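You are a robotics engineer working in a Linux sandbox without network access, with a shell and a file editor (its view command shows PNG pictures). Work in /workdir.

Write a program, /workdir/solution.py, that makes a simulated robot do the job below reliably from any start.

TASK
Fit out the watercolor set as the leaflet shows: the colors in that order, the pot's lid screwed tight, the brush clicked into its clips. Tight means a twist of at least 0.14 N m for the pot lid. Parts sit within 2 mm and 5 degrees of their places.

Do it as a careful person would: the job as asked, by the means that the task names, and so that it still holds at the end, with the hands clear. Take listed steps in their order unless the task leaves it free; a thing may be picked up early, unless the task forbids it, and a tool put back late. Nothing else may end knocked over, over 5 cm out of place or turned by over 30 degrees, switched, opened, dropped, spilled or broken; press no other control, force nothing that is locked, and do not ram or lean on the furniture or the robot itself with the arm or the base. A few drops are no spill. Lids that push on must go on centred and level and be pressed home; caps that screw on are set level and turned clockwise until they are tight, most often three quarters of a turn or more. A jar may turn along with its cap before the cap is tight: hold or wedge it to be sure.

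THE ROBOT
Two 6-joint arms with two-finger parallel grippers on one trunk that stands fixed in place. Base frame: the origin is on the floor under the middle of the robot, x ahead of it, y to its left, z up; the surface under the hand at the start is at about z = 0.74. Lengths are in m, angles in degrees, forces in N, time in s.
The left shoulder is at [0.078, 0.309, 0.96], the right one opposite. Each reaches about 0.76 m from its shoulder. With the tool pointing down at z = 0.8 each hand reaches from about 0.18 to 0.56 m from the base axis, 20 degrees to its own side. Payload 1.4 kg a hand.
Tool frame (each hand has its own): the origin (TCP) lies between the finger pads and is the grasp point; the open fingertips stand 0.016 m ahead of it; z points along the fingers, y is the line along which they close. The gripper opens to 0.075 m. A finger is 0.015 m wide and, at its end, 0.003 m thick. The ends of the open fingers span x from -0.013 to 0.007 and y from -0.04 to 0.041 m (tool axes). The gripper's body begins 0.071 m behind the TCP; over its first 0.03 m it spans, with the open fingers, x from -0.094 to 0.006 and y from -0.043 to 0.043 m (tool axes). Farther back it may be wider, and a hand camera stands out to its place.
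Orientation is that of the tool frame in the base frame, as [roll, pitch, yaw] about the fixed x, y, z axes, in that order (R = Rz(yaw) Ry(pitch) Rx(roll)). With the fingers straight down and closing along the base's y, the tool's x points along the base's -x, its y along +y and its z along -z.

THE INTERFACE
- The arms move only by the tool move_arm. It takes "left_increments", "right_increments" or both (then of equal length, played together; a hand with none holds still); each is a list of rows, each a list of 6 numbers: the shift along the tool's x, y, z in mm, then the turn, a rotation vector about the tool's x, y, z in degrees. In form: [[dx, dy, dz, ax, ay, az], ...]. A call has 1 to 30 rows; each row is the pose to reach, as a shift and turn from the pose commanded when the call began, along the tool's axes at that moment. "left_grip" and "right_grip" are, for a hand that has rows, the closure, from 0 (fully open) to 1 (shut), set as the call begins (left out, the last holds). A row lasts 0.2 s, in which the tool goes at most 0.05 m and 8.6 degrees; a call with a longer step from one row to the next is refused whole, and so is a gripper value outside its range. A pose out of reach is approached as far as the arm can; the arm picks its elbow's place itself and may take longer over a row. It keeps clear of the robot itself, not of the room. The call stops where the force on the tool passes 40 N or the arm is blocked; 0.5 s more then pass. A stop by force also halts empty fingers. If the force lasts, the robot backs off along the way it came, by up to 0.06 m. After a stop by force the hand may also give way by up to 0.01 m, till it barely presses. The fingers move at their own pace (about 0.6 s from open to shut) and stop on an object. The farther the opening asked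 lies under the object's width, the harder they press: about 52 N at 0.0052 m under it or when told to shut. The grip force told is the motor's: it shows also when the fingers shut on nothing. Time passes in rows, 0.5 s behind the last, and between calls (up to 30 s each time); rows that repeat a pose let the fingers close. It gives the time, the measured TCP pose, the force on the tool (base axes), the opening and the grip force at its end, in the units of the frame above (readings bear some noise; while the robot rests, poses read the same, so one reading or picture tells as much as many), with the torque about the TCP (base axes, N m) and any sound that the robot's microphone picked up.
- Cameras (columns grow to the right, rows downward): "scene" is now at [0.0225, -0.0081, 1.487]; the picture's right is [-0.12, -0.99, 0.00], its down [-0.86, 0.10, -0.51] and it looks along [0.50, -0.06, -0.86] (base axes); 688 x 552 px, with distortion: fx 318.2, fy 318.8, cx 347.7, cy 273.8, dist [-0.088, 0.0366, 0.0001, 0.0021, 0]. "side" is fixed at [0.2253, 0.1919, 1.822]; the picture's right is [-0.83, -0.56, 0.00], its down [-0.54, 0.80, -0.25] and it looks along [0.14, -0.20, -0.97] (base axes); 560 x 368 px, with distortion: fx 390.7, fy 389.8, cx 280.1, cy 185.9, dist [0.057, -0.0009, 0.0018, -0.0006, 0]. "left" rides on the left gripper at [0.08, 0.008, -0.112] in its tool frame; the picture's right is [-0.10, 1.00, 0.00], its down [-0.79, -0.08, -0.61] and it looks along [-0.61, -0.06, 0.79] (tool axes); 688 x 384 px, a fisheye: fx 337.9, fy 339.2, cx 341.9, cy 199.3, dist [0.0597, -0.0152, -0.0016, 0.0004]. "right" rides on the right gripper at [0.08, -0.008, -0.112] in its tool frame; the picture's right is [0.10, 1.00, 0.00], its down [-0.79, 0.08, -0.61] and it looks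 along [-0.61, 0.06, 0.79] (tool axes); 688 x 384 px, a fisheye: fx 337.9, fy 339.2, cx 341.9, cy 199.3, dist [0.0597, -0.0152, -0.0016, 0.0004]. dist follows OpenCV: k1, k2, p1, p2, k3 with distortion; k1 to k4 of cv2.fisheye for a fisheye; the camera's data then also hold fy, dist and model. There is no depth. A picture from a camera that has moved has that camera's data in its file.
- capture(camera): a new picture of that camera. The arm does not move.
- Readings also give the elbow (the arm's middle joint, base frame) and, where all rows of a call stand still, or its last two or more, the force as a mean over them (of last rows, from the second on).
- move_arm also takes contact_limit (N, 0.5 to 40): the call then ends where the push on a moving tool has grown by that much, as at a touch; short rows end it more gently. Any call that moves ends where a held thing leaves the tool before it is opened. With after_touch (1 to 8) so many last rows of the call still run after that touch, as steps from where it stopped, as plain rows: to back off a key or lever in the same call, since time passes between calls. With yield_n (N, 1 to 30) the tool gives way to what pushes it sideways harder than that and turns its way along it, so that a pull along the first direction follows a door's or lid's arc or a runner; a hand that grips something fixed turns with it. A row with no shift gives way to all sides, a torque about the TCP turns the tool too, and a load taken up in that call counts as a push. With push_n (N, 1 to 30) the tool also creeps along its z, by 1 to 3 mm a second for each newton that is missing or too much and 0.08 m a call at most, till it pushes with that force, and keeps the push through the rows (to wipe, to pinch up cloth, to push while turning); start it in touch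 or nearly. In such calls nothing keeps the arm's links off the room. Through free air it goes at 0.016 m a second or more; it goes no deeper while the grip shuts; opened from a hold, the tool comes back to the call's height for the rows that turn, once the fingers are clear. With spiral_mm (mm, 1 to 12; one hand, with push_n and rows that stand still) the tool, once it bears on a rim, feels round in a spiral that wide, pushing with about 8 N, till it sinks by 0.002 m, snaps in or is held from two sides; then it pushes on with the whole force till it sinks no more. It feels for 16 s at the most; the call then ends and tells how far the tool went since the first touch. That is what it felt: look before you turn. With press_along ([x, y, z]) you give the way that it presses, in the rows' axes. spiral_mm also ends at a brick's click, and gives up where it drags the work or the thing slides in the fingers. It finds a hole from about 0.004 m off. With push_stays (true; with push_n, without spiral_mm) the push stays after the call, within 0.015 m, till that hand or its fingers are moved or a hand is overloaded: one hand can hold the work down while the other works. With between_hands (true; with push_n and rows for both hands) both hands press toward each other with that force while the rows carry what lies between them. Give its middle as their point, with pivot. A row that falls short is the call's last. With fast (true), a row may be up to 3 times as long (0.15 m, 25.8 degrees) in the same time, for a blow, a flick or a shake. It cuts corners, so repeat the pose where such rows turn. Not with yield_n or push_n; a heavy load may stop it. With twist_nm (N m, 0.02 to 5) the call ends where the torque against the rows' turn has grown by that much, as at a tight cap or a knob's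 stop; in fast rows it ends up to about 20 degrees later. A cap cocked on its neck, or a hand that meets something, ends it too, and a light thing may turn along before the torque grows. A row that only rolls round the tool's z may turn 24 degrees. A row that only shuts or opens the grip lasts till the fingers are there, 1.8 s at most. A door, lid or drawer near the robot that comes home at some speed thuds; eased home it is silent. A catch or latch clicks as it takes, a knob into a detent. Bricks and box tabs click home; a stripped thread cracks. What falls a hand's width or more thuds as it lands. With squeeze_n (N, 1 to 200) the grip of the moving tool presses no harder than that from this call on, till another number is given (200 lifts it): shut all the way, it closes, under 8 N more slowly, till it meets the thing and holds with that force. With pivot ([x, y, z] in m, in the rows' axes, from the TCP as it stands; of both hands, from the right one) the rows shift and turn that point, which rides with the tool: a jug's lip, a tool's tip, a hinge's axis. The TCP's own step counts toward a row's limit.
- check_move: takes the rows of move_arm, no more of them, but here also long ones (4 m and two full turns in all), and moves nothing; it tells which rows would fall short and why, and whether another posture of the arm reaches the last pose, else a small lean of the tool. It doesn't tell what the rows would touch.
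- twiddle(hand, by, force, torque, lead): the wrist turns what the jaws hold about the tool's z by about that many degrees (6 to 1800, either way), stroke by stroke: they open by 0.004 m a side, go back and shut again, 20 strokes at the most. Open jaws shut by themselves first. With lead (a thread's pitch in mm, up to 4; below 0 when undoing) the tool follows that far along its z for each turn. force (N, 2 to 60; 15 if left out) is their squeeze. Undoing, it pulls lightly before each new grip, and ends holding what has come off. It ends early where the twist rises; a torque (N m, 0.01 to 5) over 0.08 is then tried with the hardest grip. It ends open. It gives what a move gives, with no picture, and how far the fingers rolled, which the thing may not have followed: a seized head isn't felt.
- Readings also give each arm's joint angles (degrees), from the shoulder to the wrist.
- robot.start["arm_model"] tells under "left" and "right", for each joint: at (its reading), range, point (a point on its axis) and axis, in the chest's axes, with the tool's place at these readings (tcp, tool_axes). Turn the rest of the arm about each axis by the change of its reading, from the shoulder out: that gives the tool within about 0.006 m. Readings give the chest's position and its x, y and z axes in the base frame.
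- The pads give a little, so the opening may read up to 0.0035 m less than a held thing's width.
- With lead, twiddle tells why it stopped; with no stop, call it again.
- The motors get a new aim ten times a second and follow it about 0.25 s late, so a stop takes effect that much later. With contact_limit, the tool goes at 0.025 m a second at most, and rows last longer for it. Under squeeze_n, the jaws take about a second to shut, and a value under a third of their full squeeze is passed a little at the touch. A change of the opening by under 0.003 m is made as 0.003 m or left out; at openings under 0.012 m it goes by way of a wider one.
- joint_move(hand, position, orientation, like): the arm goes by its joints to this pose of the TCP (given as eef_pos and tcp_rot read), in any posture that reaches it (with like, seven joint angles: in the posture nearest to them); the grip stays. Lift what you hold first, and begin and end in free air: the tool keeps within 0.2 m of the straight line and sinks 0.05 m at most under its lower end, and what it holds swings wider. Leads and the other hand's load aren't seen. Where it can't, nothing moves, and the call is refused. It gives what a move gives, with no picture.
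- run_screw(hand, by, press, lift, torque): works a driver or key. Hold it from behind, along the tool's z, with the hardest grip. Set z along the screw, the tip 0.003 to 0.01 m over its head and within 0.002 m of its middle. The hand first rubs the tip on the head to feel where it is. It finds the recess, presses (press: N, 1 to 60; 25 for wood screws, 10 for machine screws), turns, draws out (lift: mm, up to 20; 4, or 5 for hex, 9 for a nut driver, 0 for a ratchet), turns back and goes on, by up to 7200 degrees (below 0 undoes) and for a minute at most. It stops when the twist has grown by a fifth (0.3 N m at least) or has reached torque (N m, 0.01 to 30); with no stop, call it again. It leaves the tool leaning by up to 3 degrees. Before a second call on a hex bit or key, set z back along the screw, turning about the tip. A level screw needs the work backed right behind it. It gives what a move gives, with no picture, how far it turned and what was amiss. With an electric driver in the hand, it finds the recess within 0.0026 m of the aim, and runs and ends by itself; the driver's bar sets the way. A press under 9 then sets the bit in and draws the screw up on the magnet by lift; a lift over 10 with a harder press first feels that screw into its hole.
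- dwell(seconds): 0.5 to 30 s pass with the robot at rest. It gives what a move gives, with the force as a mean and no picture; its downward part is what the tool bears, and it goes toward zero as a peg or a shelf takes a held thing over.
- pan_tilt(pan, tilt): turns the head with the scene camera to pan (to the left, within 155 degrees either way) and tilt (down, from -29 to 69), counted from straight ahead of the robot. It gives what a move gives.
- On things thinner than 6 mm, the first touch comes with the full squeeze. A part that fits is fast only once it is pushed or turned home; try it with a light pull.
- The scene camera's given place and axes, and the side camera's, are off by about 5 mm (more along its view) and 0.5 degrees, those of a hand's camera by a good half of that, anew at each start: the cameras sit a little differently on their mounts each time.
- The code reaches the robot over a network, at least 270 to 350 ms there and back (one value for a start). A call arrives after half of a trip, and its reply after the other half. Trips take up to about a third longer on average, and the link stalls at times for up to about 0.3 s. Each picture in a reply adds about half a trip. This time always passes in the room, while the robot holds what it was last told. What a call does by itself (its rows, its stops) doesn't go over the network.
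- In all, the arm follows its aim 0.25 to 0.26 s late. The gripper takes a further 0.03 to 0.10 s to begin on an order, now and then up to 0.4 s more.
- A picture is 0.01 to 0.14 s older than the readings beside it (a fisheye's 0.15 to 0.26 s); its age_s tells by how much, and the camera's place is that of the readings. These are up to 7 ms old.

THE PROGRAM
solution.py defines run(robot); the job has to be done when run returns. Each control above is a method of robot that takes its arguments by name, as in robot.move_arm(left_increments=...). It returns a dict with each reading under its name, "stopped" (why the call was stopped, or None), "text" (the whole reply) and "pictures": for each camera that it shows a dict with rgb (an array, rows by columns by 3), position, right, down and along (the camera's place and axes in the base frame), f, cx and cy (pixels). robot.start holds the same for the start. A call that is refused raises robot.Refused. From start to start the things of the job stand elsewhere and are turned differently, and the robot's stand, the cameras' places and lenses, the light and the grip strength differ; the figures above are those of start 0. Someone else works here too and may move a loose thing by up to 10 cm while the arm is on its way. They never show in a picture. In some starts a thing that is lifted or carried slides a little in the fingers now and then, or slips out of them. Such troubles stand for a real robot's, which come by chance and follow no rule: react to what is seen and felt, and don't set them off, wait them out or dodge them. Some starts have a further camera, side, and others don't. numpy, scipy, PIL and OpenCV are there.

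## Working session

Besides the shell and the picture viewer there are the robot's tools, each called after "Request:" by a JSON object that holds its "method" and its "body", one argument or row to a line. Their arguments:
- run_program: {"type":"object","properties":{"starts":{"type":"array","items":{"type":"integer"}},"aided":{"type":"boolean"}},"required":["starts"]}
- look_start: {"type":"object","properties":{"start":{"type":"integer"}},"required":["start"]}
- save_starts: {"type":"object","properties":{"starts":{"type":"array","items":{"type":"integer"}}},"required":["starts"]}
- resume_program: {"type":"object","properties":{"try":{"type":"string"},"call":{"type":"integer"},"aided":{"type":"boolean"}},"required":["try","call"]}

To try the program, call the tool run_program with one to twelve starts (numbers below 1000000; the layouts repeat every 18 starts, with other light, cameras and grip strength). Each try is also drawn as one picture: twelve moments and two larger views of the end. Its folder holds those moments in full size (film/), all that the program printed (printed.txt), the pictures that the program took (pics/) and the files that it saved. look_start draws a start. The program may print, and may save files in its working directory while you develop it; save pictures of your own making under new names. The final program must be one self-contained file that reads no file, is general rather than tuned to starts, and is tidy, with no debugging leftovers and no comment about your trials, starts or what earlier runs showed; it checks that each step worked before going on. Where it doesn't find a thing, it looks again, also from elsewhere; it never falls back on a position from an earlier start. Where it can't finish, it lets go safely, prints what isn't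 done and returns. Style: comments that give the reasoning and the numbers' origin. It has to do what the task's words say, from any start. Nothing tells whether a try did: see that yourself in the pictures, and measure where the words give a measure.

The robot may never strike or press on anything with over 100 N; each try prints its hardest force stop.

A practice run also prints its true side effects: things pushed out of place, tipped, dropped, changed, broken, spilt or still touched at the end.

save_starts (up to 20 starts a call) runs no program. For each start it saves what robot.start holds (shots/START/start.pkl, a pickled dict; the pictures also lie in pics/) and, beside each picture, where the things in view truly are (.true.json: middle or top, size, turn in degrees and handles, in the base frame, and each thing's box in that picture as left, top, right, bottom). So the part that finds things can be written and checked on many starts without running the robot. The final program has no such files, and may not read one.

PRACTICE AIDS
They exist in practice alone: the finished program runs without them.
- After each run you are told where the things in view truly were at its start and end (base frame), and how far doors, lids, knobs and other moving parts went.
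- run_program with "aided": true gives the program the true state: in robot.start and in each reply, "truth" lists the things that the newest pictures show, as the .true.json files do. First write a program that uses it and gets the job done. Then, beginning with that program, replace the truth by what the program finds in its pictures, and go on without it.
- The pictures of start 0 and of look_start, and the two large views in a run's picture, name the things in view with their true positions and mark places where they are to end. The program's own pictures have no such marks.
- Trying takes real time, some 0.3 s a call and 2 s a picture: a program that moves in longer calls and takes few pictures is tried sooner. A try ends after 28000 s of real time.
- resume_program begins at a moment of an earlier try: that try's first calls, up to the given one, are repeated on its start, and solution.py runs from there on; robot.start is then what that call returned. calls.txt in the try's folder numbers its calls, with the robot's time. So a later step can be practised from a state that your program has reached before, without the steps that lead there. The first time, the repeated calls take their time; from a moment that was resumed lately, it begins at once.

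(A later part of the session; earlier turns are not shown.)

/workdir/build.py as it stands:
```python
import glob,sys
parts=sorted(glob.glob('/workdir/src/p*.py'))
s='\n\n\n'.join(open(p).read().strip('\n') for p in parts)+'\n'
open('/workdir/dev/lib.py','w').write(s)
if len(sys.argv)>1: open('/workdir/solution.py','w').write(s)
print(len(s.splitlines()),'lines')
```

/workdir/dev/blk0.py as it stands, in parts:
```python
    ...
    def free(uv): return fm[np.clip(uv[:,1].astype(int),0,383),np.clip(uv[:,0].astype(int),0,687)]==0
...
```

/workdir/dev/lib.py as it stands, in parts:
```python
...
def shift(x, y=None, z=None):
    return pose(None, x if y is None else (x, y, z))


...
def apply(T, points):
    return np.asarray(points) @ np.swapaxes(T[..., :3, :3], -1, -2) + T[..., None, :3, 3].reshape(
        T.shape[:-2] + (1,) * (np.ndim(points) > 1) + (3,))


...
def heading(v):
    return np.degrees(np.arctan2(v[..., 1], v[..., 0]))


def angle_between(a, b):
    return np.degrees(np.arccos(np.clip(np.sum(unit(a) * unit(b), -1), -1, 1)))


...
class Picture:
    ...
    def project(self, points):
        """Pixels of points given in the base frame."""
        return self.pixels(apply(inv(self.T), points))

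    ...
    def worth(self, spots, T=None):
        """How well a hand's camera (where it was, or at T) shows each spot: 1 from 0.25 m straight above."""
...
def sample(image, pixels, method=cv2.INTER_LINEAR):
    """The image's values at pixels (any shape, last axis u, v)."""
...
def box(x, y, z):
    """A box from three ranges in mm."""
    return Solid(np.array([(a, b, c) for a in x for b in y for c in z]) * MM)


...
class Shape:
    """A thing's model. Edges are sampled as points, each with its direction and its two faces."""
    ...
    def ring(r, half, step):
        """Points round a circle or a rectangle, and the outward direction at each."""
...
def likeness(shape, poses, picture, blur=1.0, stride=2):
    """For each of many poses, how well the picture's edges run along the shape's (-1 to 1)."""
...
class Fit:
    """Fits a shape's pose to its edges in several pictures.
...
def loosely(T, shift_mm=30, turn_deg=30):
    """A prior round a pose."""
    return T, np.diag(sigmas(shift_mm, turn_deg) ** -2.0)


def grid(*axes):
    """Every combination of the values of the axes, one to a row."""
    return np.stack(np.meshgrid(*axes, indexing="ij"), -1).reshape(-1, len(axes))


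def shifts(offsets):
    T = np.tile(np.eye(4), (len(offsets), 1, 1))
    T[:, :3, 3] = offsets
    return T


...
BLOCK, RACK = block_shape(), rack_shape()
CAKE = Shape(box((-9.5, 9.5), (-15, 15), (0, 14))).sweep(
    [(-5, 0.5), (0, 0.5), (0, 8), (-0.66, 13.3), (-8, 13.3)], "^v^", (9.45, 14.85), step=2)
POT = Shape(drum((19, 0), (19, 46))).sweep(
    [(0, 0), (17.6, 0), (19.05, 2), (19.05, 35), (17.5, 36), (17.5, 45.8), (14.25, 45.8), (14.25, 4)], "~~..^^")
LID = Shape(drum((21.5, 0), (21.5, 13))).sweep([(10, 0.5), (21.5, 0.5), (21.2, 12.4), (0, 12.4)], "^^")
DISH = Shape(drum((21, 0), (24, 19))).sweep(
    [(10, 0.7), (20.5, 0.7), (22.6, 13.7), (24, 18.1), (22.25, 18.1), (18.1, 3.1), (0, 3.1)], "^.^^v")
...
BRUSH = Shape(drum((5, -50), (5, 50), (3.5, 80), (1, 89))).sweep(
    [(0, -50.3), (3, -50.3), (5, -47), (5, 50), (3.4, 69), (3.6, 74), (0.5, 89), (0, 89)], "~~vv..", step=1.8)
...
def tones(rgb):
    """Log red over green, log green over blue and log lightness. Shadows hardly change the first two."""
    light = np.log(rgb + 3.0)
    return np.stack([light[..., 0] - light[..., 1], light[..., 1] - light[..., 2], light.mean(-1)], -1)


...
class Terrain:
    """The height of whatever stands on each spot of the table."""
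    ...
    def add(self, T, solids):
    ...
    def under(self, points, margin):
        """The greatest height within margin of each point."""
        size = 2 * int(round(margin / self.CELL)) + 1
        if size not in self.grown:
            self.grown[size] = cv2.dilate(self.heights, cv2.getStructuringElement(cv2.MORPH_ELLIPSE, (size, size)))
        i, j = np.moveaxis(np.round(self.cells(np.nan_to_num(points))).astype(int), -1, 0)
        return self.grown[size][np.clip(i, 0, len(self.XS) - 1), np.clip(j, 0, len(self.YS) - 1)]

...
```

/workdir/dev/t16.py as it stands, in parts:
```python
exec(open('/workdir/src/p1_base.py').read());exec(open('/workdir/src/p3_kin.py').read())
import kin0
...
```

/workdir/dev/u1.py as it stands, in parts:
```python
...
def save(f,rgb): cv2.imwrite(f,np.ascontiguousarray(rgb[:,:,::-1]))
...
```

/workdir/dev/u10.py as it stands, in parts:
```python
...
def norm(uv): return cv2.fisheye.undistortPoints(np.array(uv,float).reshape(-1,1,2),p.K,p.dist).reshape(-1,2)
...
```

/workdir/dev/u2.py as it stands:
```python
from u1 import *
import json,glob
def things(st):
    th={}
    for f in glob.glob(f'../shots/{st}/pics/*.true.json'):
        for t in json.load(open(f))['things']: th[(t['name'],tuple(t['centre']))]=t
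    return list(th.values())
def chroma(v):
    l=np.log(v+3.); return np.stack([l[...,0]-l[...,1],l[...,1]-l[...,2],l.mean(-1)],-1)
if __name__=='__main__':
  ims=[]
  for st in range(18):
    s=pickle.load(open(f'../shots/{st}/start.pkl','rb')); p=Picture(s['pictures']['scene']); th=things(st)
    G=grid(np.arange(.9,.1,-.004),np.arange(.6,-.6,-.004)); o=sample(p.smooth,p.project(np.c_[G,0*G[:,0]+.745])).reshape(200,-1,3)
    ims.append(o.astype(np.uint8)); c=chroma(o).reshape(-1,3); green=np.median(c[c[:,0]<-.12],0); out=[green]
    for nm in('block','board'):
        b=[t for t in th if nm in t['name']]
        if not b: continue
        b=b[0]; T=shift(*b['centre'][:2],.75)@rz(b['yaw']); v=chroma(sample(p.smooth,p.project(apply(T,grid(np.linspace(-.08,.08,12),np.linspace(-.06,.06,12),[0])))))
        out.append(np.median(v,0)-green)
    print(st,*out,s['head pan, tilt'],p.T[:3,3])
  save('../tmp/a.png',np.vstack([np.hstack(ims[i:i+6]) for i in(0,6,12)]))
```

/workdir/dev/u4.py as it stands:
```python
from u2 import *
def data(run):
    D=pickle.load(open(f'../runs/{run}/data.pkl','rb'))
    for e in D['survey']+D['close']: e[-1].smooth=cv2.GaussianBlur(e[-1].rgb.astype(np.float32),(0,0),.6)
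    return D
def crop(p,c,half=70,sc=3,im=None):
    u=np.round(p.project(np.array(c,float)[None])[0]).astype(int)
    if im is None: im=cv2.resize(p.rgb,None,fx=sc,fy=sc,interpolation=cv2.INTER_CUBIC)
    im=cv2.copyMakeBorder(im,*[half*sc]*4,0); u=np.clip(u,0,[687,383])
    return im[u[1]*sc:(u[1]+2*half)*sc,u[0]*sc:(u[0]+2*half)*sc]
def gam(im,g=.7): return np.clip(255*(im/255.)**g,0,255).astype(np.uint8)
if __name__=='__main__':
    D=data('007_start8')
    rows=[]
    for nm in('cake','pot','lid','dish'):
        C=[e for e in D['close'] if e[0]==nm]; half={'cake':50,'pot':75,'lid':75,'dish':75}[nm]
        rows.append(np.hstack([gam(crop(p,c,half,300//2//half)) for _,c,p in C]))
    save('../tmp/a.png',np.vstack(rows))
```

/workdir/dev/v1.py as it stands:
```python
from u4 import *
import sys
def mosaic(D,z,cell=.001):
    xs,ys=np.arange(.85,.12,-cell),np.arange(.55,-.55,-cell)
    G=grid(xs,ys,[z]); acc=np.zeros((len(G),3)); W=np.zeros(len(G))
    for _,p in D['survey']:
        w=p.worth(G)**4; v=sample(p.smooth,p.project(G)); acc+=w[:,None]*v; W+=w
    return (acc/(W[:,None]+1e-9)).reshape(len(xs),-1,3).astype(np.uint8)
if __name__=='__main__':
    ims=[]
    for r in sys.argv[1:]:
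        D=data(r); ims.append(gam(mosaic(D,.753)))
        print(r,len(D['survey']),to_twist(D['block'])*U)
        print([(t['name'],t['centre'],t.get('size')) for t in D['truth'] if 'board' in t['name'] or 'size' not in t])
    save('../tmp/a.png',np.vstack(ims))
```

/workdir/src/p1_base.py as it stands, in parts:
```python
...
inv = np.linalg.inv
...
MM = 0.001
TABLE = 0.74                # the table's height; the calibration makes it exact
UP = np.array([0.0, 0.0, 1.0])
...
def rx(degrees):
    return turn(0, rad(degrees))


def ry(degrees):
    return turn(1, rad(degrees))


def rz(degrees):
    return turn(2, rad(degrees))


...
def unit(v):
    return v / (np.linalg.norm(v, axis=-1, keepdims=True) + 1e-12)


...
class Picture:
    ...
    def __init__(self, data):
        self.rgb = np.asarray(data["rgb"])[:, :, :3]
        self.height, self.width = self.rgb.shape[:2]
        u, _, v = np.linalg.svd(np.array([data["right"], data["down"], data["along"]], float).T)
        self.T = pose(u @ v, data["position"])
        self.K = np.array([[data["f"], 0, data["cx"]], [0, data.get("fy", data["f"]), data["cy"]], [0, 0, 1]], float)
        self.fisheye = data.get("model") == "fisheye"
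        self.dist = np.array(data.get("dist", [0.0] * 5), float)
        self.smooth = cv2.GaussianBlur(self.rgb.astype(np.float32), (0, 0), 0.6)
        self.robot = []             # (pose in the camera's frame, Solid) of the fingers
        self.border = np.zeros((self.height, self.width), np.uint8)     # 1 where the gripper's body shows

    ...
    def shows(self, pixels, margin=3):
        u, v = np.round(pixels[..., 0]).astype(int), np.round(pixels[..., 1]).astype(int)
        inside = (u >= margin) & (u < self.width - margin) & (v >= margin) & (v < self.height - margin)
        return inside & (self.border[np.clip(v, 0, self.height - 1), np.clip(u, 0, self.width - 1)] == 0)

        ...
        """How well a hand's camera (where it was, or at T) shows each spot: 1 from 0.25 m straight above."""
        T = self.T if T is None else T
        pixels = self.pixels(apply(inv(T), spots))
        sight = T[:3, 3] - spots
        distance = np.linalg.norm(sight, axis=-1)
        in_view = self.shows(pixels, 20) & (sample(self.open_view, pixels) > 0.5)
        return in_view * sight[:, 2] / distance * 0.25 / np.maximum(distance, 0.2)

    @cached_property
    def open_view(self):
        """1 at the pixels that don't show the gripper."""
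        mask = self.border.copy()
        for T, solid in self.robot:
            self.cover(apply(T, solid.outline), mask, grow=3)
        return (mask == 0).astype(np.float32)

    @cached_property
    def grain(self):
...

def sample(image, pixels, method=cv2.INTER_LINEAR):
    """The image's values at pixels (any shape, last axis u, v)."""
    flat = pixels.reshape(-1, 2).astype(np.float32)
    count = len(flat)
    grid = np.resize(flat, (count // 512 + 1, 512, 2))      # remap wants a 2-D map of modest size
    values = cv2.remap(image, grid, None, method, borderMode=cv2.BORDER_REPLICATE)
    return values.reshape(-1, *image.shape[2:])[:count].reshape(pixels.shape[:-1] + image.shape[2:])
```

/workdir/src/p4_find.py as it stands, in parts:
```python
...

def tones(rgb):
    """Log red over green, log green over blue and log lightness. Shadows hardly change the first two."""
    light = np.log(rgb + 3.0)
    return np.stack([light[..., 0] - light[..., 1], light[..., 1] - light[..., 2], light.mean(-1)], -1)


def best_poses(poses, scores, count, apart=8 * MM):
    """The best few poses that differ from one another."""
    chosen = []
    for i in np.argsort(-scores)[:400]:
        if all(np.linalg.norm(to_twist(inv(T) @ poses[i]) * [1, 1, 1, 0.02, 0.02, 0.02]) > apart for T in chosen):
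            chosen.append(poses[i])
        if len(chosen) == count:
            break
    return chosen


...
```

View /workdir/tmp/a.png

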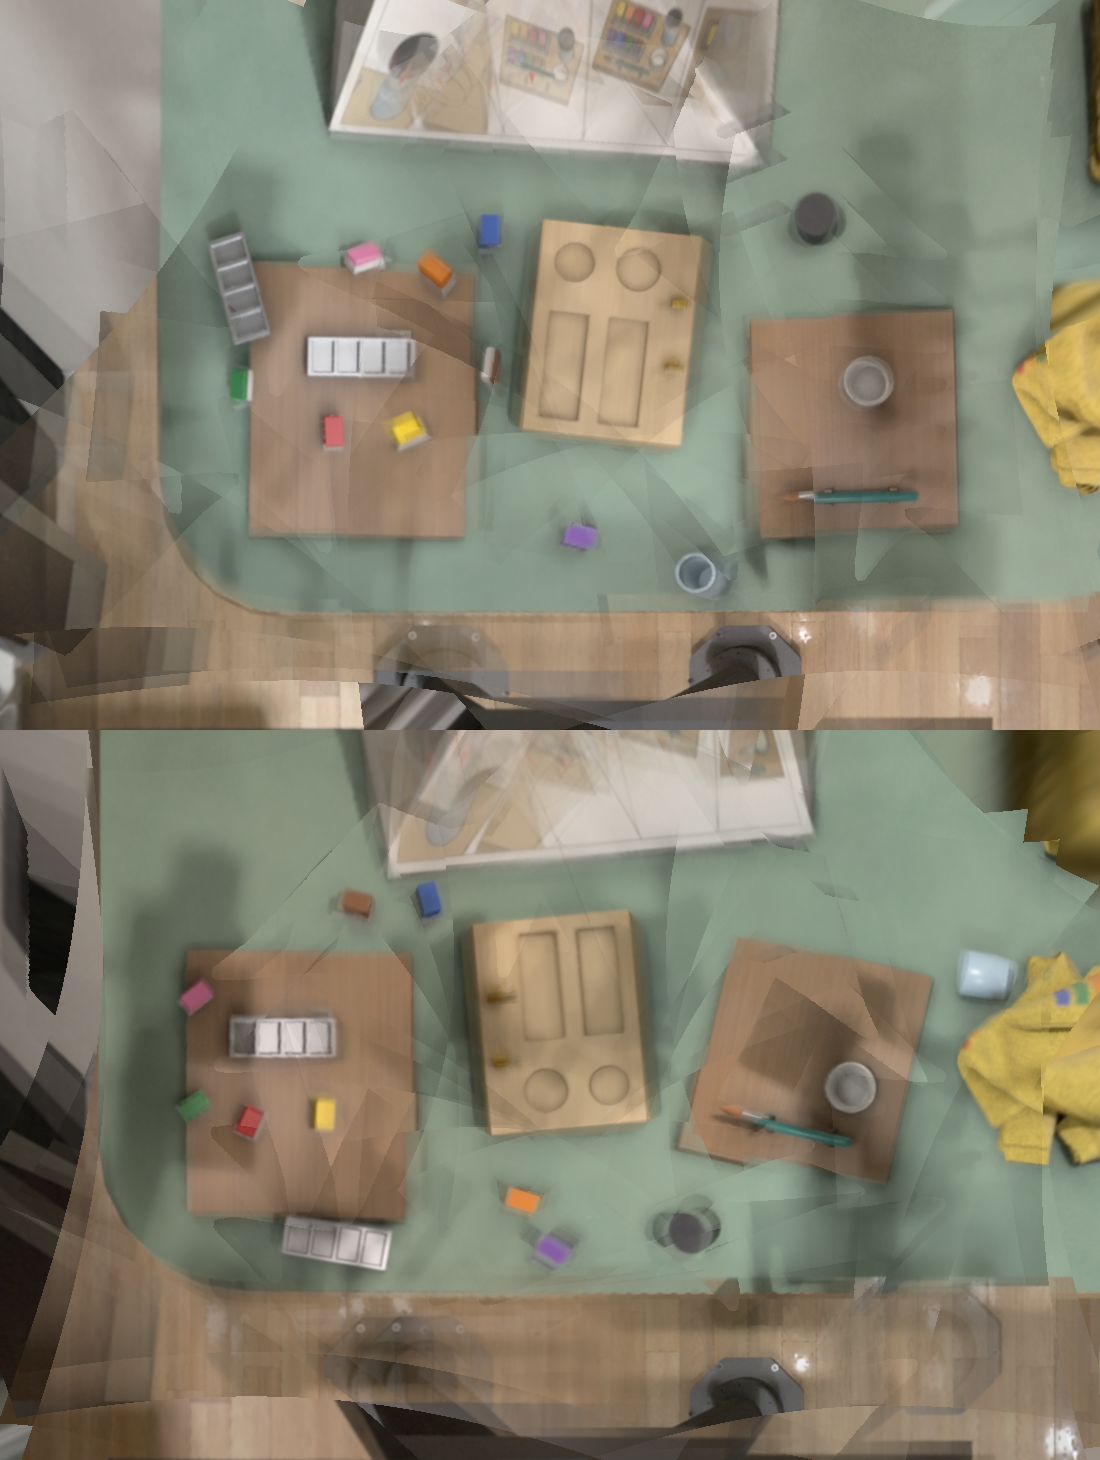

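```bash
cd /workdir/dev && cat > v2.py <<'E'
from u4 import *
RUNS=['008_start20','008_start6','008_start25','008_start9','008_start12','008_start13']
def truth(D):
    b=[t for t in D['truth'] if 'block' in t['name']][0]
    W=D['block']@inv(shift(*b['centre'][:2],.74)@rz(b['yaw']))
    out=[]
    for t in D['truth']:
        if 'size' in t and 'block' not in t['name']: out.append((t['name'],W@shift(t['centre'])@rz(t['yaw']),t['tilt'],t['size']))
    return out
def green(ps):
    G=grid(np.arange(.25,.65,.01),np.arange(-.4,.4,.01),[TABLE])
    v=np.vstack([tones(sample(p.smooth,p.project(G[p.worth(G)>.3]))) for p in ps])
    return np.median(v[v[:,0]<np.percentile(v[:,0],30)],0)
if __name__=='__main__':
  print({(t['name'],tuple(t.get('size',()))) for t in things(0)})
  for r in RUNS:
    D=data(r); P=[p for _,p in D['survey']]; rows={}
    for half in (P[:14],P[14:]):
        g=green(half)
        for p in half: p.g=g
        print(r,'green',g,'block',np.median([np.median(tones(sample(p.smooth,p.project(apply(D['block'],grid(np.linspace(-.09,.09,9),[.014,.072],[.015]))))),0) for p in half[:8]],0)-g)
    out=[]
    for nm,T,tilt,size in truth(D):
        pts={'cake':grid([-.004,0,.004],[-.008,0,.008],[.007]),'rack':grid([-.037,-.012,.012,.037],[-.008,0,.008],[.002]),'lid':grid([-.008,0,.008],[-.008,0,.008],[.006]),
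             'dish':grid([-.008,0,.008],[-.008,0,.008],[.0]),'pot':grid([-.008,0,.008],[-.008,0,.008],[.0]),'brush':grid([-.02,0,.02],[0],[0])}[nm.split()[-1]]
        X=apply(T,pts); w=np.array([p.worth(X[:1])[0] for p in P]); v=np.array([np.median(tones(sample(P[i].smooth,P[i].project(X))),0)-P[i].g for i in np.argsort(-w)[:5]])
        if tilt<60: out.append((nm.split()[-1],np.median(v,0)))
    print(' | '.join(f'{n} {v}' for n,v in sorted(out,key=lambda o:(o[0],np.arctan2(o[1][1],o[1][0]-.2)))))
E
python v2.py
```

```text
{('paint set block', (0.21, 0.16, 0.03)), ('mixing dish', (0.048, 0.048, 0.019)), ('pan rack', (0.106, 0.038, 0.013)), ('brush and pot board', (0.2, 0.22, 0.022)), ('watercolor cake', (0.019, 0.03, 0.014)), ('water pot', (0.038, 0.038, 0.046)), ('pot lid', (0.043, 0.043, 0.013)), ('travel brush', (0.14, 0.01, 0.01))}
008_start20 green [-0.13  0.22  4.6 ] block [0.34 0.16 0.37]
008_start20 green [-0.1   0.22  4.76] block [0.34 0.16 0.22]Traceback (most recent call last):
  File "/workdir/dev/v2.py", line 24, in <module>
    pts={'cake':grid([-.004,0,.004],[-.008,0,.008],[.007]),'rack':grid([-.037,-.012,.012,.037],[-.008,0,.008],[.002]),'lid':grid([-.008,0,.008],[-.008,0,.008],[.006]),
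        ~~~~~~~~~~~~~~~~~~~~~~~~~~~~~~~~~~~~~~~~~~~~~~~~~~~~~~~~~~~~~~~~~~~~~~~~~~~~~~~~~~~~~~~~~~~~~~~~~~~~~~~~~~~~~~~~~~~~~~~~~~~~~~~~~~~~~~~~~~~~~~~~~~~~~~~~~~~~~~~
         'dish':grid([-.008,0,.008],[-.008,0,.008],[.0]),'pot':grid([-.008,0,.008],[-.008,0,.008],[.0]),'brush':grid([-.02,0,.02],[0],[0])}[nm.split()[-1]]
         ~~~~~~~~~~~~~~~~~~~~~~~~~~~~~~~~~~~~~~~~~~~~~~~~~~~~~~~~~~~~~~~~~~~~~~~~~~~~~~~~~~~~~~~~~~~~~~~~~~~~~~~~~~~~~~~~~~~~~~~~~~~~~~~~~~^^^^^^^^^^^^^^^^
KeyError: 'board'
```

```bash
cd /workdir/dev && sed -i "s/if 'size' in t and 'block' not in t\['name'\]:/if 'size' in t and 'block' not in t['name'] and 'board' not in t['name']:/" v2.py && python v2.py
```

```text
{('travel brush', (0.14, 0.01, 0.01)), ('brush and pot board', (0.2, 0.22, 0.022)), ('paint set block', (0.21, 0.16, 0.03)), ('mixing dish', (0.048, 0.048, 0.019)), ('pan rack', (0.106, 0.038, 0.013)), ('water pot', (0.038, 0.038, 0.046)), ('pot lid', (0.043, 0.043, 0.013)), ('watercolor cake', (0.019, 0.03, 0.014))}
008_start20 green [-0.13  0.22  4.6 ] block [0.34 0.16 0.37]
008_start20 green [-0.1   0.22  4.76] block [0.34 0.16 0.22]
brush [-0.38 -0.11 -0.85] | cake [-0.29 -0.86 -0.21] | cake [ 0.59 -0.89 -0.14] | cake [ 0.84 -0.49  0.34] | cake [ 1.51 -0.13 -0.42] | cake [ 0.6   0.24 -0.4 ] | cake [ 0.8   0.74 -0.1 ] | cake [0.38 1.44 0.03] | cake [-0.54  0.42 -0.29] | dish [ 0.21 -0.12  0.12] | lid [ 0.2  -0.18 -0.74] | pot [ 0.01 -0.18 -0.14] | rack [ 0.18 -0.15 -0.09] | rack [ 0.19 -0.15  0.11]
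008_start6 green [-0.18  0.14  4.78] block [0.35 0.17 0.2 ]
008_start6 green [-0.13  0.17  4.65] block [0.35 0.17 0.33]
brush [-0.33 -0.09 -0.63] | cake [-0.28 -0.85 -0.34] | cake [ 0.6  -0.91 -0.09] | cake [ 0.71 -0.37  0.13] | cake [ 1.37 -0.13 -0.32] | cake [ 0.86  0.85 -0.21] | cake [ 0.38  1.28 -0.08] | cake [-0.57  0.49 -0.69] | dish [ 0.2  -0.11 -0.13] | lid [ 0.2  -0.17 -0.61] | pot [ 0.01 -0.18 -0.11] | rack [ 0.18 -0.16 -0.29] | rack [ 0.18 -0.15  0.17]
008_start25 green [-0.21  0.16  4.59] block [0.36 0.17 0.37]
008_start25 green [-0.18  0.14  4.53] block [0.36 0.17 0.32]
brush [-0.6  -0.12 -0.55] | cake [-0.29 -0.85 -0.37] | cake [ 0.88 -0.51  0.38] | cake [ 1.43 -0.13 -0.31] | cake [ 0.6   0.24 -0.43] | cake [0.78 0.4  0.07] | cake [ 0.4   1.53 -0.06] | cake [-0.59  0.46 -0.43] | dish [ 0.22 -0.07 -0.79] | lid [ 0.21 -0.17 -0.8 ] | pot [ 0.01 -0.24 -0.  ] | rack [ 0.19 -0.15 -0.01] | rack [ 0.2  -0.18 -0.03]
008_start9 green [-0.11  0.2   4.75] block [0.34 0.16 0.3 ]
008_start9 green [-0.18  0.18  4.74] block [0.35 0.17 0.12]
brush [-0.61 -0.12 -0.37] | cake [-0.19 -0.76 -0.42] | cake [ 0.67 -1.01 -0.15] | cake [ 0.88 -0.51  0.06] | cake [ 1.42 -0.11 -0.58] | cake [ 0.52  0.18 -0.45] | cake [ 0.83  0.75 -0.11] | cake [ 0.37  1.57 -0.06] | cake [-0.69  0.52 -0.6 ] | dish [ 0.21 -0.11  0.03] | lid [ 0.2  -0.21 -0.8 ] | rack [ 0.18 -0.17 -0.37] | rack [ 0.18 -0.18  0.13]
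008_start12 green [-0.07  0.25  4.58] block [0.35 0.17 0.29]
008_start12 green [-0.13  0.22  4.53] block [0.35 0.17 0.37]
brush [-0.33 -0.11 -0.42] | cake [-0.22 -0.82 -0.12] | cake [ 0.55 -0.81 -0.16] | cake [ 0.9  -0.52  0.23] | cake [ 1.46 -0.12 -0.3 ] | cake [ 0.66  0.35 -0.77] | cake [ 0.85  0.82 -0.14] | cake [ 0.38  1.7  -0.12] | dish [ 0.2  -0.11 -0.15] | lid [ 0.21 -0.15 -0.72] | pot [ 0.01 -0.24  0.23] | rack [ 0.18 -0.15 -0.03] | rack [ 0.18 -0.14 -0.13]
008_start13 green [-0.09  0.21  4.67] block [0.34 0.17 0.24]
008_start13 green [-0.09  0.21  4.66] block [0.28 0.07 0.05]
brush [-0.42 -0.11 -0.12] | cake [-0.28 -0.85 -0.53] | cake [ 0.72 -1.06 -0.2 ] | cake [ 0.89 -0.52  0.19] | cake [ 1.22 -0.12 -0.45] | cake [ 0.59  0.24 -0.74] | cake [ 0.86  0.88 -0.54] | cake [ 0.37  1.51 -0.01] | cake [-0.5   0.42 -0.68] | dish [ 0.2  -0.11  0.12] | lid [ 0.21 -0.19 -0.71] | pot [ 0.03 -0.24  0.32] | rack [ 0.18 -0.15 -0.15] | rack [ 0.19 -0.14 -0.08]
```

```bash
cd /workdir && python - <<'E'
import re
s=open('src/p1_base.py').read()
s=s.replace('''        self.robot = []             # (pose in the camera's frame, Solid) of the fingers
''','''        self.green = np.zeros(3)    # the table's tones in this camera
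        self.robot = []             # (pose in the camera's frame, Solid) of the fingers
''')
s=s.replace('''    @cached_property
    def grain(self):''','''    def tones_at(self, pixels):
        return tones(sample(self.smooth, pixels)) - self.green

    @cached_property
    def grain(self):''')
s=s.replace('''def sample(image,''','''def tones(rgb):
    """Log red over green, log green over blue and log lightness. Shadows hardly change the first two."""
    light = np.log(np.maximum(rgb, 0) + 3.0)
    return np.stack([light[..., 0] - light[..., 1], light[..., 1] - light[..., 2], light.mean(-1)], -1)


def sample(image,''')
open('src/p1_base.py','w').write(s)
s=open('src/p4_find.py').read()
a=s.index('def tones'); b=s.index('def best_poses')
s=s[:a]+s[b:]
open('src/p4_find.py','w').write(s)
E
cat > src/p4b_parts.py <<'E'
# ----------------------------------------------------------------------------
# The loose parts
# ----------------------------------------------------------------------------

# Tones over those of the table's green, as the hand cameras show them.
WARM = {"yellow": (0.38, 1.5, -0.05), "orange": (0.84, 0.8, -0.15), "red": (1.42, -0.12, -0.38), "pink": (0.87, -0.51, 0.2)}
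COOL = {"purple": (0.62, -0.93, -0.15), "blue": (-0.27, -0.84, -0.33), "green": (-0.57, 0.46, -0.5), "brown": (0.62, 0.25, -0.5)}
GREY, BLACK, PALE_BLUE = (0.19, -0.14, 0.0), (0.2, -0.18, -0.75), (0.01, -0.22, 0.0)
TEAL, BOARD, BEECH = (-0.5, -0.11, -0.5), (0.44, 0.13, -0.05), (0.35, 0.17, 0.28)


def tone_match(found, tone):
    """1 where the tones found are those asked for, falling to 0. Strong colours vary more."""
    tone = np.asarray(tone)
    width = 0.04 + 0.22 * np.linalg.norm(tone[..., :2] - GREY[:2], axis=-1)
    miss = found - tone
    return np.exp(-0.5 * ((miss[..., 0] ** 2 + miss[..., 1] ** 2) / width ** 2 + (miss[..., 2] / 0.45) ** 2))


def coat(tone, r, z, half=None):
    """Spots of a tone round a wall at the height z, or over a face there if r is negative (mm)."""
    points, out = Shape.ring(r if half else abs(r), half, 7)
    normals = out if r >= 0 else 0 * out + UP * (1 if z > 0 else -1)
    return np.hstack([(points + UP * z) * MM, normals, np.tile(tone, (len(points), 1))])


def postures(yaw_step, tilts, sides):
    """The ways a thing may lie: upright, leaning on an edge by one of the tilts, or on one of its sides."""
    leaning = [rz(way) @ rx(tilt) @ rz(-way) for tilt in tilts for way in range(0, 360, 45)]
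    yaws = np.arange(0, 360, abs(yaw_step))
    return np.concatenate([rz(yaws[yaws < 180] if yaw_step < 0 else [0]) @ T for T in [np.eye(4)] + leaning]
                          + [rz(yaws) @ T for T in sides])


class Part:
    """A loose thing. T is its pose, or None while it isn't known."""

    def __init__(self, name, shape, paint, lying):
        self.name, self.shape, self.paint, self.lying = name, shape, np.vstack(paint), lying
        self.corners = np.vstack([solid.corners for solid in shape.solids])
        self.middle = (self.corners.min(0) + self.corners.max(0)) / 2
        self.radius = np.linalg.norm(self.corners - self.middle, axis=1).max()
        self.T = self.spread = None

    @property
    def centre(self):
        return apply(self.T, self.middle)

    def colouring(self, poses, picture):
        """For each of many poses, how well the picture has the part's colours where they belong."""
        seen = inv(picture.T) @ poses
        points, normals, tone = self.paint[:, :3], self.paint[:, 3:6], self.paint[:, 6:]
        facing = np.clip((unit(inv(seen)[:, None, :3, 3] - points) * normals).sum(-1), 0, 1)
        pixels = picture.pixels(apply(seen, points))
        facing = facing * picture.shows(pixels) * sample(picture.open_view, pixels)
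        return (facing * tone_match(picture.tones_at(pixels), tone)).sum(-1) / (facing.sum(-1) + 0.3)

    def fit(self, T, pictures, prior=None, **options):
        """A Fit, with its merit by edges and colours: about 0.6 and more if the part is there."""
        fit = Fit(self.shape, T, pictures, prior or loosely(T, 10, 20), **options)
        colours = np.mean([self.colouring(fit.T[None], picture)[0] for picture in pictures])
        fit.merit = np.sqrt(fit.support * colours)
        return fit

    def search(self, spot, pictures, ground):
        """The best fit of the part as it may lie near a spot."""
        levels = np.unique(ground.under(spot + grid(*[(-self.radius, 0, self.radius)] * 2, [0]), 0).round(3))
        spot = np.r_[spot[:2], levels.mean() + 8 * MM]
        pictures = sorted(pictures, key=lambda picture: -picture.worth(spot[None])[0])[:5]
        poses = self.lying @ shift(-self.middle)
        poses = shifts(spot * (1, 1, 0) - apply(poses, self.corners)[..., 2].min(1)[:, None] * UP) @ poses
        step = self.radius / 5
        moves = shifts(grid(*[np.arange(-2, 3) * step] * 2, levels))
        poses = (moves[:, None] @ poses).reshape(-1, 4, 4)
        scores = sum(self.colouring(poses, picture) for picture in pictures[:3])
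        poses, scores = (a[np.argsort(-scores)[:300]] for a in (poses, scores))
        poses = (shifts(grid(*[np.arange(-1, 2) * step / 3] * 2, [0]))[:, None] @ poses).reshape(-1, 4, 4)
        scores = sum(self.colouring(poses, picture) + 2 * likeness(self.shape, poses, picture, 1.5, 3)
                     for picture in pictures[:3])
        fits = [self.fit(T, pictures, radii=(4, 3, 2, 2)) for T in best_poses(poses, scores, 3, 6 * MM)]
        return max(fits, key=lambda fit: fit.merit)


def make_parts():
    parts = [Part("rack", RACK, [coat(GREY, r, 12, (52, 18)) for r in (-2, -12)],
                  postures(-10, (14,), ())) for _ in range(2)]
    for name, tone in {**WARM, **COOL}.items():
        half = (9.2, 14.6)
        paint = [coat(tone, -3, 13.3, half), coat(tone, -7, 13.3, half), coat(tone, 0, 10.8, half),
                 coat(GREY, 0, 4, half), coat(GREY, -4, 0, half)]
        parts.append(Part(name + " cake", CAKE, paint, postures(-15, (17, 33), (rx(90), ry(90), rx(180)))))
    parts.append(Part("pot", POT, [coat(PALE_BLUE, r, z) for r, z in ((19, 6), (19, 18), (19, 30), (-15, 45), (-8, 45), (-12, 0))],
                      postures(12, (15,), (rx(90), rx(180)))))
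    parts.append(Part("lid", LID, [coat(BLACK, r, z) for r, z in ((21.5, 6), (-18, 12), (-8, 12), (-18, 0))], postures(360, (15,), ())))
    parts.append(Part("dish", DISH, [coat(GREY, r, z) for r, z in ((22, 9), (-20, 16), (-8, 10))], postures(360, (15,), ())))
    paint = [coat(TEAL, 4, z) for z in range(-45, 46, 10)] + [coat(GREY, 3, z) for z in (55, 63)]
    parts.append(Part("brush", BRUSH, paint, postures(5, (), (rx(90),))[1:]))
    return parts


def table_green(pictures):
    """The table's tones in one camera's pictures: the greenest large share of what they show."""
    spots = grid(np.arange(0.25, 0.65, 0.01), np.arange(-0.4, 0.4, 0.01), [TABLE])
    found = np.vstack([tones(sample(p.smooth, p.project(spots[p.worth(spots) > 0.3]))) for p in pictures])
    return np.median(found[found[:, 0] < np.percentile(found[:, 0], 30)], 0)


def plan_view(pictures, level):
    """The tones of the terrain's cells, from the pictures that show each best; NaN where none does."""
    spots = grid(Terrain.XS, Terrain.YS, [level])
    total, weights = np.zeros((len(spots), 3)), np.zeros(len(spots))
    for picture in pictures:
        near = np.flatnonzero(np.linalg.norm(spots - picture.T[:3, 3], axis=1) < 0.5)
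        weight = picture.worth(spots[near]) ** 4
        total[near] += weight[:, None] * picture.tones_at(picture.project(spots[near]))
        weights[near] += weight
    return (total / np.where(weights > 0.15 ** 4, weights, np.nan)[:, None]).reshape(len(Terrain.XS), -1, 3)


def peaks(image, width, count):
    """The spots on the table where an image over the terrain's cells, blurred by width, is strongest."""
    image = cv2.GaussianBlur(np.nan_to_num(image).astype(np.float32), (0, 0), width / Terrain.CELL)
    i, j = np.nonzero((image == cv2.dilate(image, np.ones((13, 13), np.uint8))) & (image > 0.03))
    best = np.argsort(-image[i, j])[:count]
    return np.c_[Terrain.XS[i[best]], Terrain.YS[j[best]], 0 * best + TABLE]
E
git init -q 2>/dev/null; python build.py
cat > dev/v3.py <<'E'
from v2 import *
def prep(r):
    D=data(r); P=[p for _,p in D['survey']]
    for half in (P[:14],P[14:]):
        for p in half: p.green=np.zeros(3)
        g=table_green(half)
        for p in half: p.green=g
    return D,P
if __name__=='__main__':
  ims=[]
  for r in RUNS:
    D,P=prep(r); t=time.time(); plan=plan_view(P,.748); print(time.time()-t)
    im=np.dstack([tone_match(plan,BOARD),tone_match(plan,(0,0,0)),np.maximum(tone_match(plan,GREY),tone_match(plan,COOL['brown']))])
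    ims.append((255*np.nan_to_num(im)).astype(np.uint8)[430:60:-1,680:120:-1])
  save('../tmp/a.png',np.vstack([np.hstack(ims[:3]),np.hstack(ims[3:])]))
E
cd dev && python v3.py
```

```text
1206 lines
1.1049540042877197
0.9810559749603271
0.8894648551940918
0.9816803932189941
1.006523609161377
0.8426451683044434
```

View /workdir/tmp/a.png

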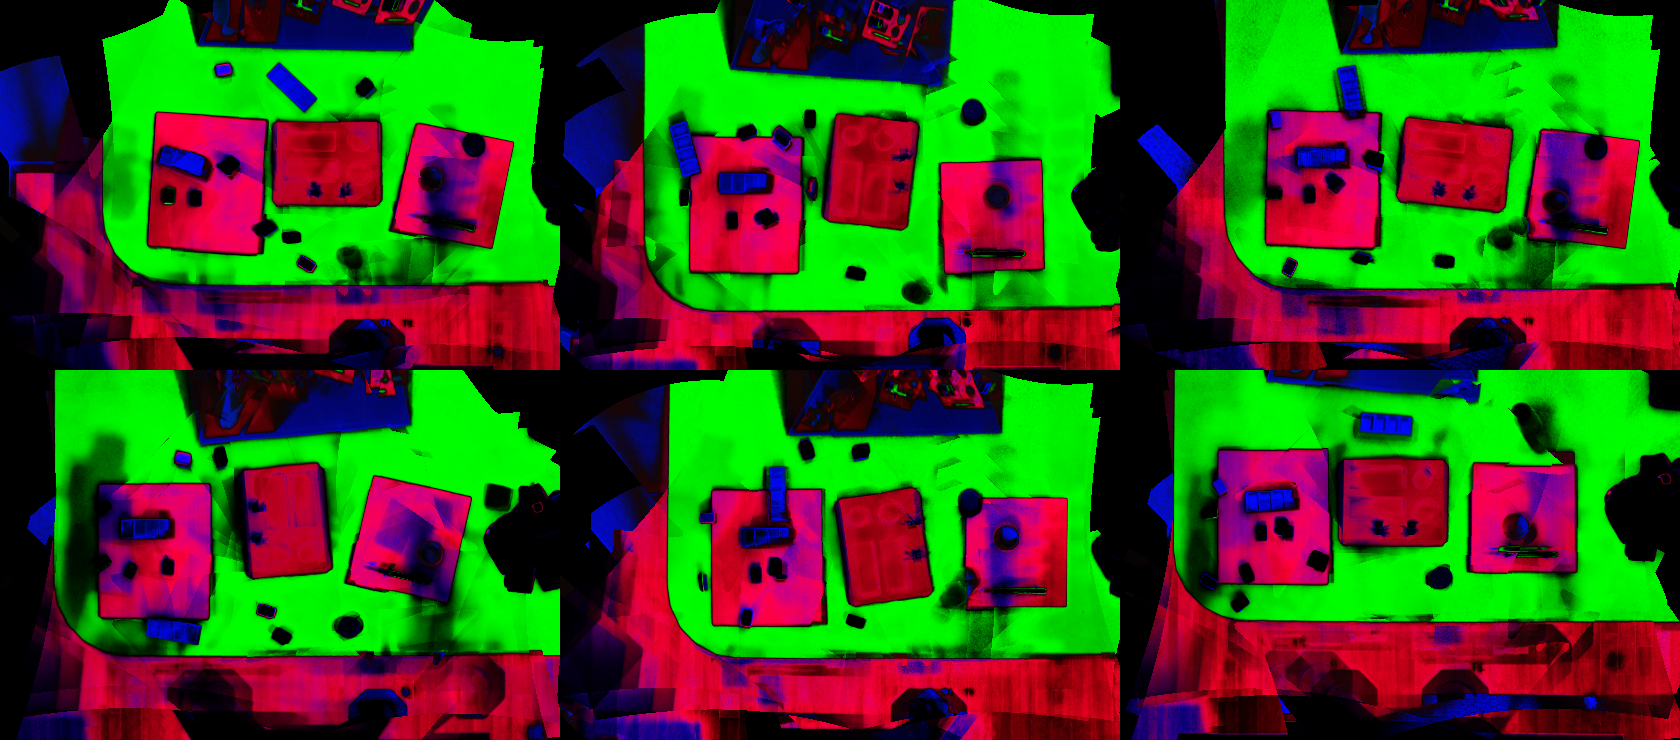

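```bash
cd /workdir && cat >> src/p4b_parts.py <<'E'


def opened(mask, size):
    """The mask without whatever is narrower than size."""
    cells = int(size / Terrain.CELL) | 1
    return cv2.morphologyEx(mask.astype(np.uint8), cv2.MORPH_OPEN, cv2.getStructuringElement(cv2.MORPH_ELLIPSE, (cells, cells)))


def table_top(plan):
    """The cells of the table's top, which is convex."""
    green = opened(tone_match(plan * (1, 1, 0.3), np.zeros(3)) > 0.7, 24 * MM)
    _, patches, stats, _ = cv2.connectedComponentsWithStats(green)
    large = np.isin(patches, 1 + np.flatnonzero(stats[1:, cv2.CC_STAT_AREA] * Terrain.CELL ** 2 > 0.005))
    return cv2.fillConvexPoly(np.zeros_like(green), cv2.convexHull(cv2.findNonZero(large.astype(np.uint8))), 1) > 0


def boards_in(plan, free):
    """The brown boards, 8 mm thick, that lie on the free cells."""
    brown = opened(free & (tone_match(plan * (1, 1, 0.3), BOARD) > 0.5), 26 * MM)
    count, patches, stats, _ = cv2.connectedComponentsWithStats(brown)
    boards = []
    for k in 1 + np.flatnonzero(stats[1:, cv2.CC_STAT_AREA] * Terrain.CELL ** 2 > 0.012):
        (j, i), size, angle = cv2.minAreaRect(cv2.findNonZero((patches == k).astype(np.uint8)))
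        T = shift(Terrain.XS[0] + i * Terrain.CELL, Terrain.YS[0] + j * Terrain.CELL, TABLE) @ rz(-angle)
        y, x = (np.array(size) + 1.5) * Terrain.CELL / MM / 2
        boards.append((T, [box((-x, x), (-y, y), (0, 8))]))
    return boards


def locate(parts, pictures, ground, free):
    """Looks for the parts on the free cells, first where their colours show, then at anything unexplained."""
    plan = np.where(free[..., None], plan_view(pictures, TABLE + 0.017), np.nan)
    bare = np.max([tone_match(plan * (1, 1, 0.6), tone) for tone in (np.zeros(3), BOARD, BEECH)], 0)
    for last_resort in (False, True):
        for part in parts:
            if part.T is not None:
                continue
            signs = 1 - bare if last_resort else tone_match(plan, part.paint[0, 6:]) * (1 - bare)
            best = None
            for spot in peaks(signs, min(part.radius / 3, 10 * MM), 6):
                fit = part.search(spot, pictures, ground)
                DEBUG.append((part.name, spot, fit.support, fit.merit))
                best = fit if best is None or fit.merit > best.merit else best
                if best.merit > 0.6:
                    break
            if best is not None and best.merit > 0.45:
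                part.T, part.spread = best.T, best.spread
                bare[Terrain().add(part.T, part.shape.solids).under(grid(Terrain.XS, Terrain.YS, [0]), 8 * MM).reshape(bare.shape) > TABLE + MM] = 1


DEBUG = []
E
python build.py
cat > dev/v4.py <<'E'
from v3 import *
from v1 import mosaic
import sys,lib
ims=[]
for r in (sys.argv[1:] or RUNS):
    D,P=prep(r); t=time.time(); plan=plan_view(P,.748); top=table_top(plan)
    ground=Terrain().add(D['block'],BLOCK.solids[:1]); G=grid(Terrain.XS,Terrain.YS,[0])
    B=boards_in(plan,top&(ground.under(G,.008).reshape(top.shape)<TABLE+.001)&(D['fixed']<.75))
    for T,s in B: ground.add(T,s)
    print(r,[(s[0].corners.max(0)*2000).round() for T,s in B])
    parts=make_parts(); lib.DEBUG.clear(); locate(parts,P,ground,top&(D['fixed']<.75)); print(' time %.1f'%(time.time()-t))
    tr=truth(D); out=[]
    for p in parts:
        d=[(round(x[2],2),round(x[3],2)) for x in lib.DEBUG if x[0]==p.name]
        if p.T is None: print('  MISSING',p.name,d); continue
        e=min(tr,key=lambda t:np.linalg.norm(t[1][:3,3]-p.centre))
        print('  ',p.name,e[0].split()[-1],(p.centre-e[1][:3,3])*1e3,'tilt %.0f/%d'%(angle_between(p.T[:3,2],UP),e[2]),'dyaw %.0f'%((heading(p.T[:3,0])-heading(e[1][:3,0])+90)%180-90),' '.join('%.2f/%.2f'%x for x in d))
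E
cd dev && python v4.py 008_start6 008_start9
```

```text
1257 lines
008_start6 [array([206., 224.,  16.]), array([227., 275.,  16.])]
 time 26.6
   rack rack [-2.32 -1.19 -0.63] tilt 2/0 dyaw 1 0.59/0.58 0.51/0.55 0.49/0.50 0.20/0.18 0.31/0.30 0.22/0.18 0.51/0.55 0.49/0.50 0.20/0.18 0.31/0.30 0.22/0.18 0.23/0.21
   rack rack [-4.22  1.93 -7.44] tilt 7/11 dyaw 3 0.59/0.58 0.51/0.55 0.49/0.50 0.20/0.18 0.31/0.30 0.22/0.18 0.51/0.55 0.49/0.50 0.20/0.18 0.31/0.30 0.22/0.18 0.23/0.21
   yellow cake cake [-2.42 -0.95 -1.96] tilt 2/0 dyaw 1 0.72/0.62
   orange cake cake [-1.   -1.04 -1.6 ] tilt 1/0 dyaw -0 0.73/0.57 0.37/0.20 0.23/0.13 0.46/0.19 0.25/0.11 0.29/0.26
   red cake cake [-1.73 -0.61 -3.76] tilt 5/0 dyaw 0 0.60/0.52 0.68/0.26
   pink cake cake [-2.25  1.12 -6.22] tilt 27/27 dyaw -1 0.74/0.56 0.70/0.20
   purple cake cake [-2.07  2.2  -1.39] tilt 1/0 dyaw 1 0.66/0.61
   blue cake cake [ 0.35  0.89 -1.87] tilt 1/0 dyaw 1 0.78/0.73
   green cake cake [-2.25  2.93 -4.17] tilt 5/34 dyaw 1 0.57/0.52 0.40/0.10
  MISSING brown cake [(np.float64(0.34), np.float64(0.32)), (np.float64(0.18), np.float64(0.25)), (np.float64(0.19), np.float64(0.28)), (np.float64(0.27), np.float64(0.28)), (np.float64(0.1), np.float64(0.2)), (np.float64(0.39), np.float64(0.36)), (np.float64(0.49), np.float64(0.09)), (np.float64(0.39), np.float64(0.33)), (np.float64(0.49), np.float64(0.04)), (np.float64(0.78), np.float64(0.45)), (np.float64(0.31), np.float64(0.26)), (np.float64(0.25), np.float64(0.15))]
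   pot pot [ 0.18 -3.32 -1.79] tilt 0/0 dyaw 36 0.73/0.52 0.21/0.07 0.22/0.09
   lid lid [ 0.37  0.47 -2.78] tilt 0/0 dyaw -56 0.90/0.68
  MISSING dish [(np.float64(0.24), np.float64(0.28)), (np.float64(0.7), np.float64(0.42)), (np.float64(0.15), np.float64(0.14)), (np.float64(0.23), np.float64(0.11)), (np.float64(0.11), np.float64(0.19)), (np.float64(0.23), np.float64(0.16)), (np.float64(0.7), np.float64(0.42)), (np.float64(0.55), np.float64(0.0)), (np.float64(0.55), np.float64(0.0)), (np.float64(0.23), np.float64(0.11)), (np.float64(0.22), np.float64(0.11)), (np.float64(0.26), np.float64(0.29))]
   brush brush [-0.09 -1.8  -5.6 ] tilt 91/7 dyaw 90 0.58/0.46
008_start9 [array([271., 227.,  16.]), array([226., 208.,  16.])]
 time 29.2
   rack rack [-0.56  1.27 -3.02] tilt 13/13 dyaw -0 0.71/0.52 0.52/0.48 0.35/0.38 0.32/0.38 0.61/0.51 0.23/0.32 0.52/0.48 0.35/0.38 0.32/0.38 0.61/0.51 0.23/0.32 0.31/0.32
   rack rack [-2.37  4.47 -0.  ] tilt 0/0 dyaw 0 0.71/0.52 0.52/0.48 0.35/0.38 0.32/0.38 0.61/0.51 0.23/0.32 0.52/0.48 0.35/0.38 0.32/0.38 0.61/0.51 0.23/0.32 0.31/0.32
   yellow cake cake [-1.16  0.94 -1.99] tilt 1/0 dyaw -0 0.71/0.49 0.38/0.18 0.52/0.18 0.29/0.14 0.42/0.16 0.63/0.21
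   orange cake cake [ 0.65  1.53 -1.31] tilt 1/0 dyaw -1 0.67/0.60 0.46/0.23 0.40/0.24 0.27/0.21 0.34/0.20 0.24/0.24
  MISSING red cake [(np.float64(0.52), np.float64(0.4)), (np.float64(0.72), np.float64(0.24)), (np.float64(0.43), np.float64(0.01)), (np.float64(0.31), np.float64(0.03)), (np.float64(0.4), np.float64(0.38)), (np.float64(0.54), np.float64(0.42)), (np.float64(0.37), np.float64(0.02)), (np.float64(0.33), np.float64(0.01))]
   pink cake cake [ 0.49  1.35 -4.11] tilt 4/0 dyaw -0 0.78/0.62
   purple cake cake [ 0.99  0.93 -0.7 ] tilt 1/0 dyaw 0 0.70/0.61
   blue cake cake [ 2.09 -0.03 -3.  ] tilt 2/0 dyaw 0 0.66/0.55
   green cake cake [ 0.41  2.54 -4.83] tilt 2/0 dyaw -0 0.74/0.56 0.33/0.17
   brown cake cake [ 0.59  0.5  -0.81] tilt 1/0 dyaw -1 0.69/0.58 0.25/0.33 0.09/0.18 0.11/0.18 0.46/0.33 0.21/0.25
   pot pot [-1.87 -1.78 -1.68] tilt 92/92 dyaw -11 0.75/0.65
   lid lid [-2.47 -0.49 -4.43] tilt 0/0 dyaw -32 0.86/0.69
  MISSING dish [(np.float64(0.2), np.float64(0.29)), (np.float64(0.19), np.float64(0.3)), (np.float64(0.14), np.float64(0.26)), (np.float64(0.24), np.float64(0.27)), (np.float64(0.29), np.float64(0.25)), (np.float64(0.65), np.float64(0.44)), (np.float64(0.65), np.float64(0.44)), (np.float64(0.38), np.float64(0.0)), (np.float64(0.29), np.float64(0.11)), (np.float64(0.35), np.float64(0.05)), (np.float64(0.23), np.float64(0.03)), (np.float64(0.18), np.float64(0.0))]
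  MISSING brush [(np.float64(0.58), np.float64(0.44)), (np.float64(0.23), np.float64(0.21)), (np.float64(0.36), np.float64(0.05)), (np.float64(0.47), np.float64(0.35)), (np.float64(0.21), np.float64(0.04)), (np.float64(0.37), np.float64(0.08)), (np.float64(0.27), np.float64(0.12))]
```

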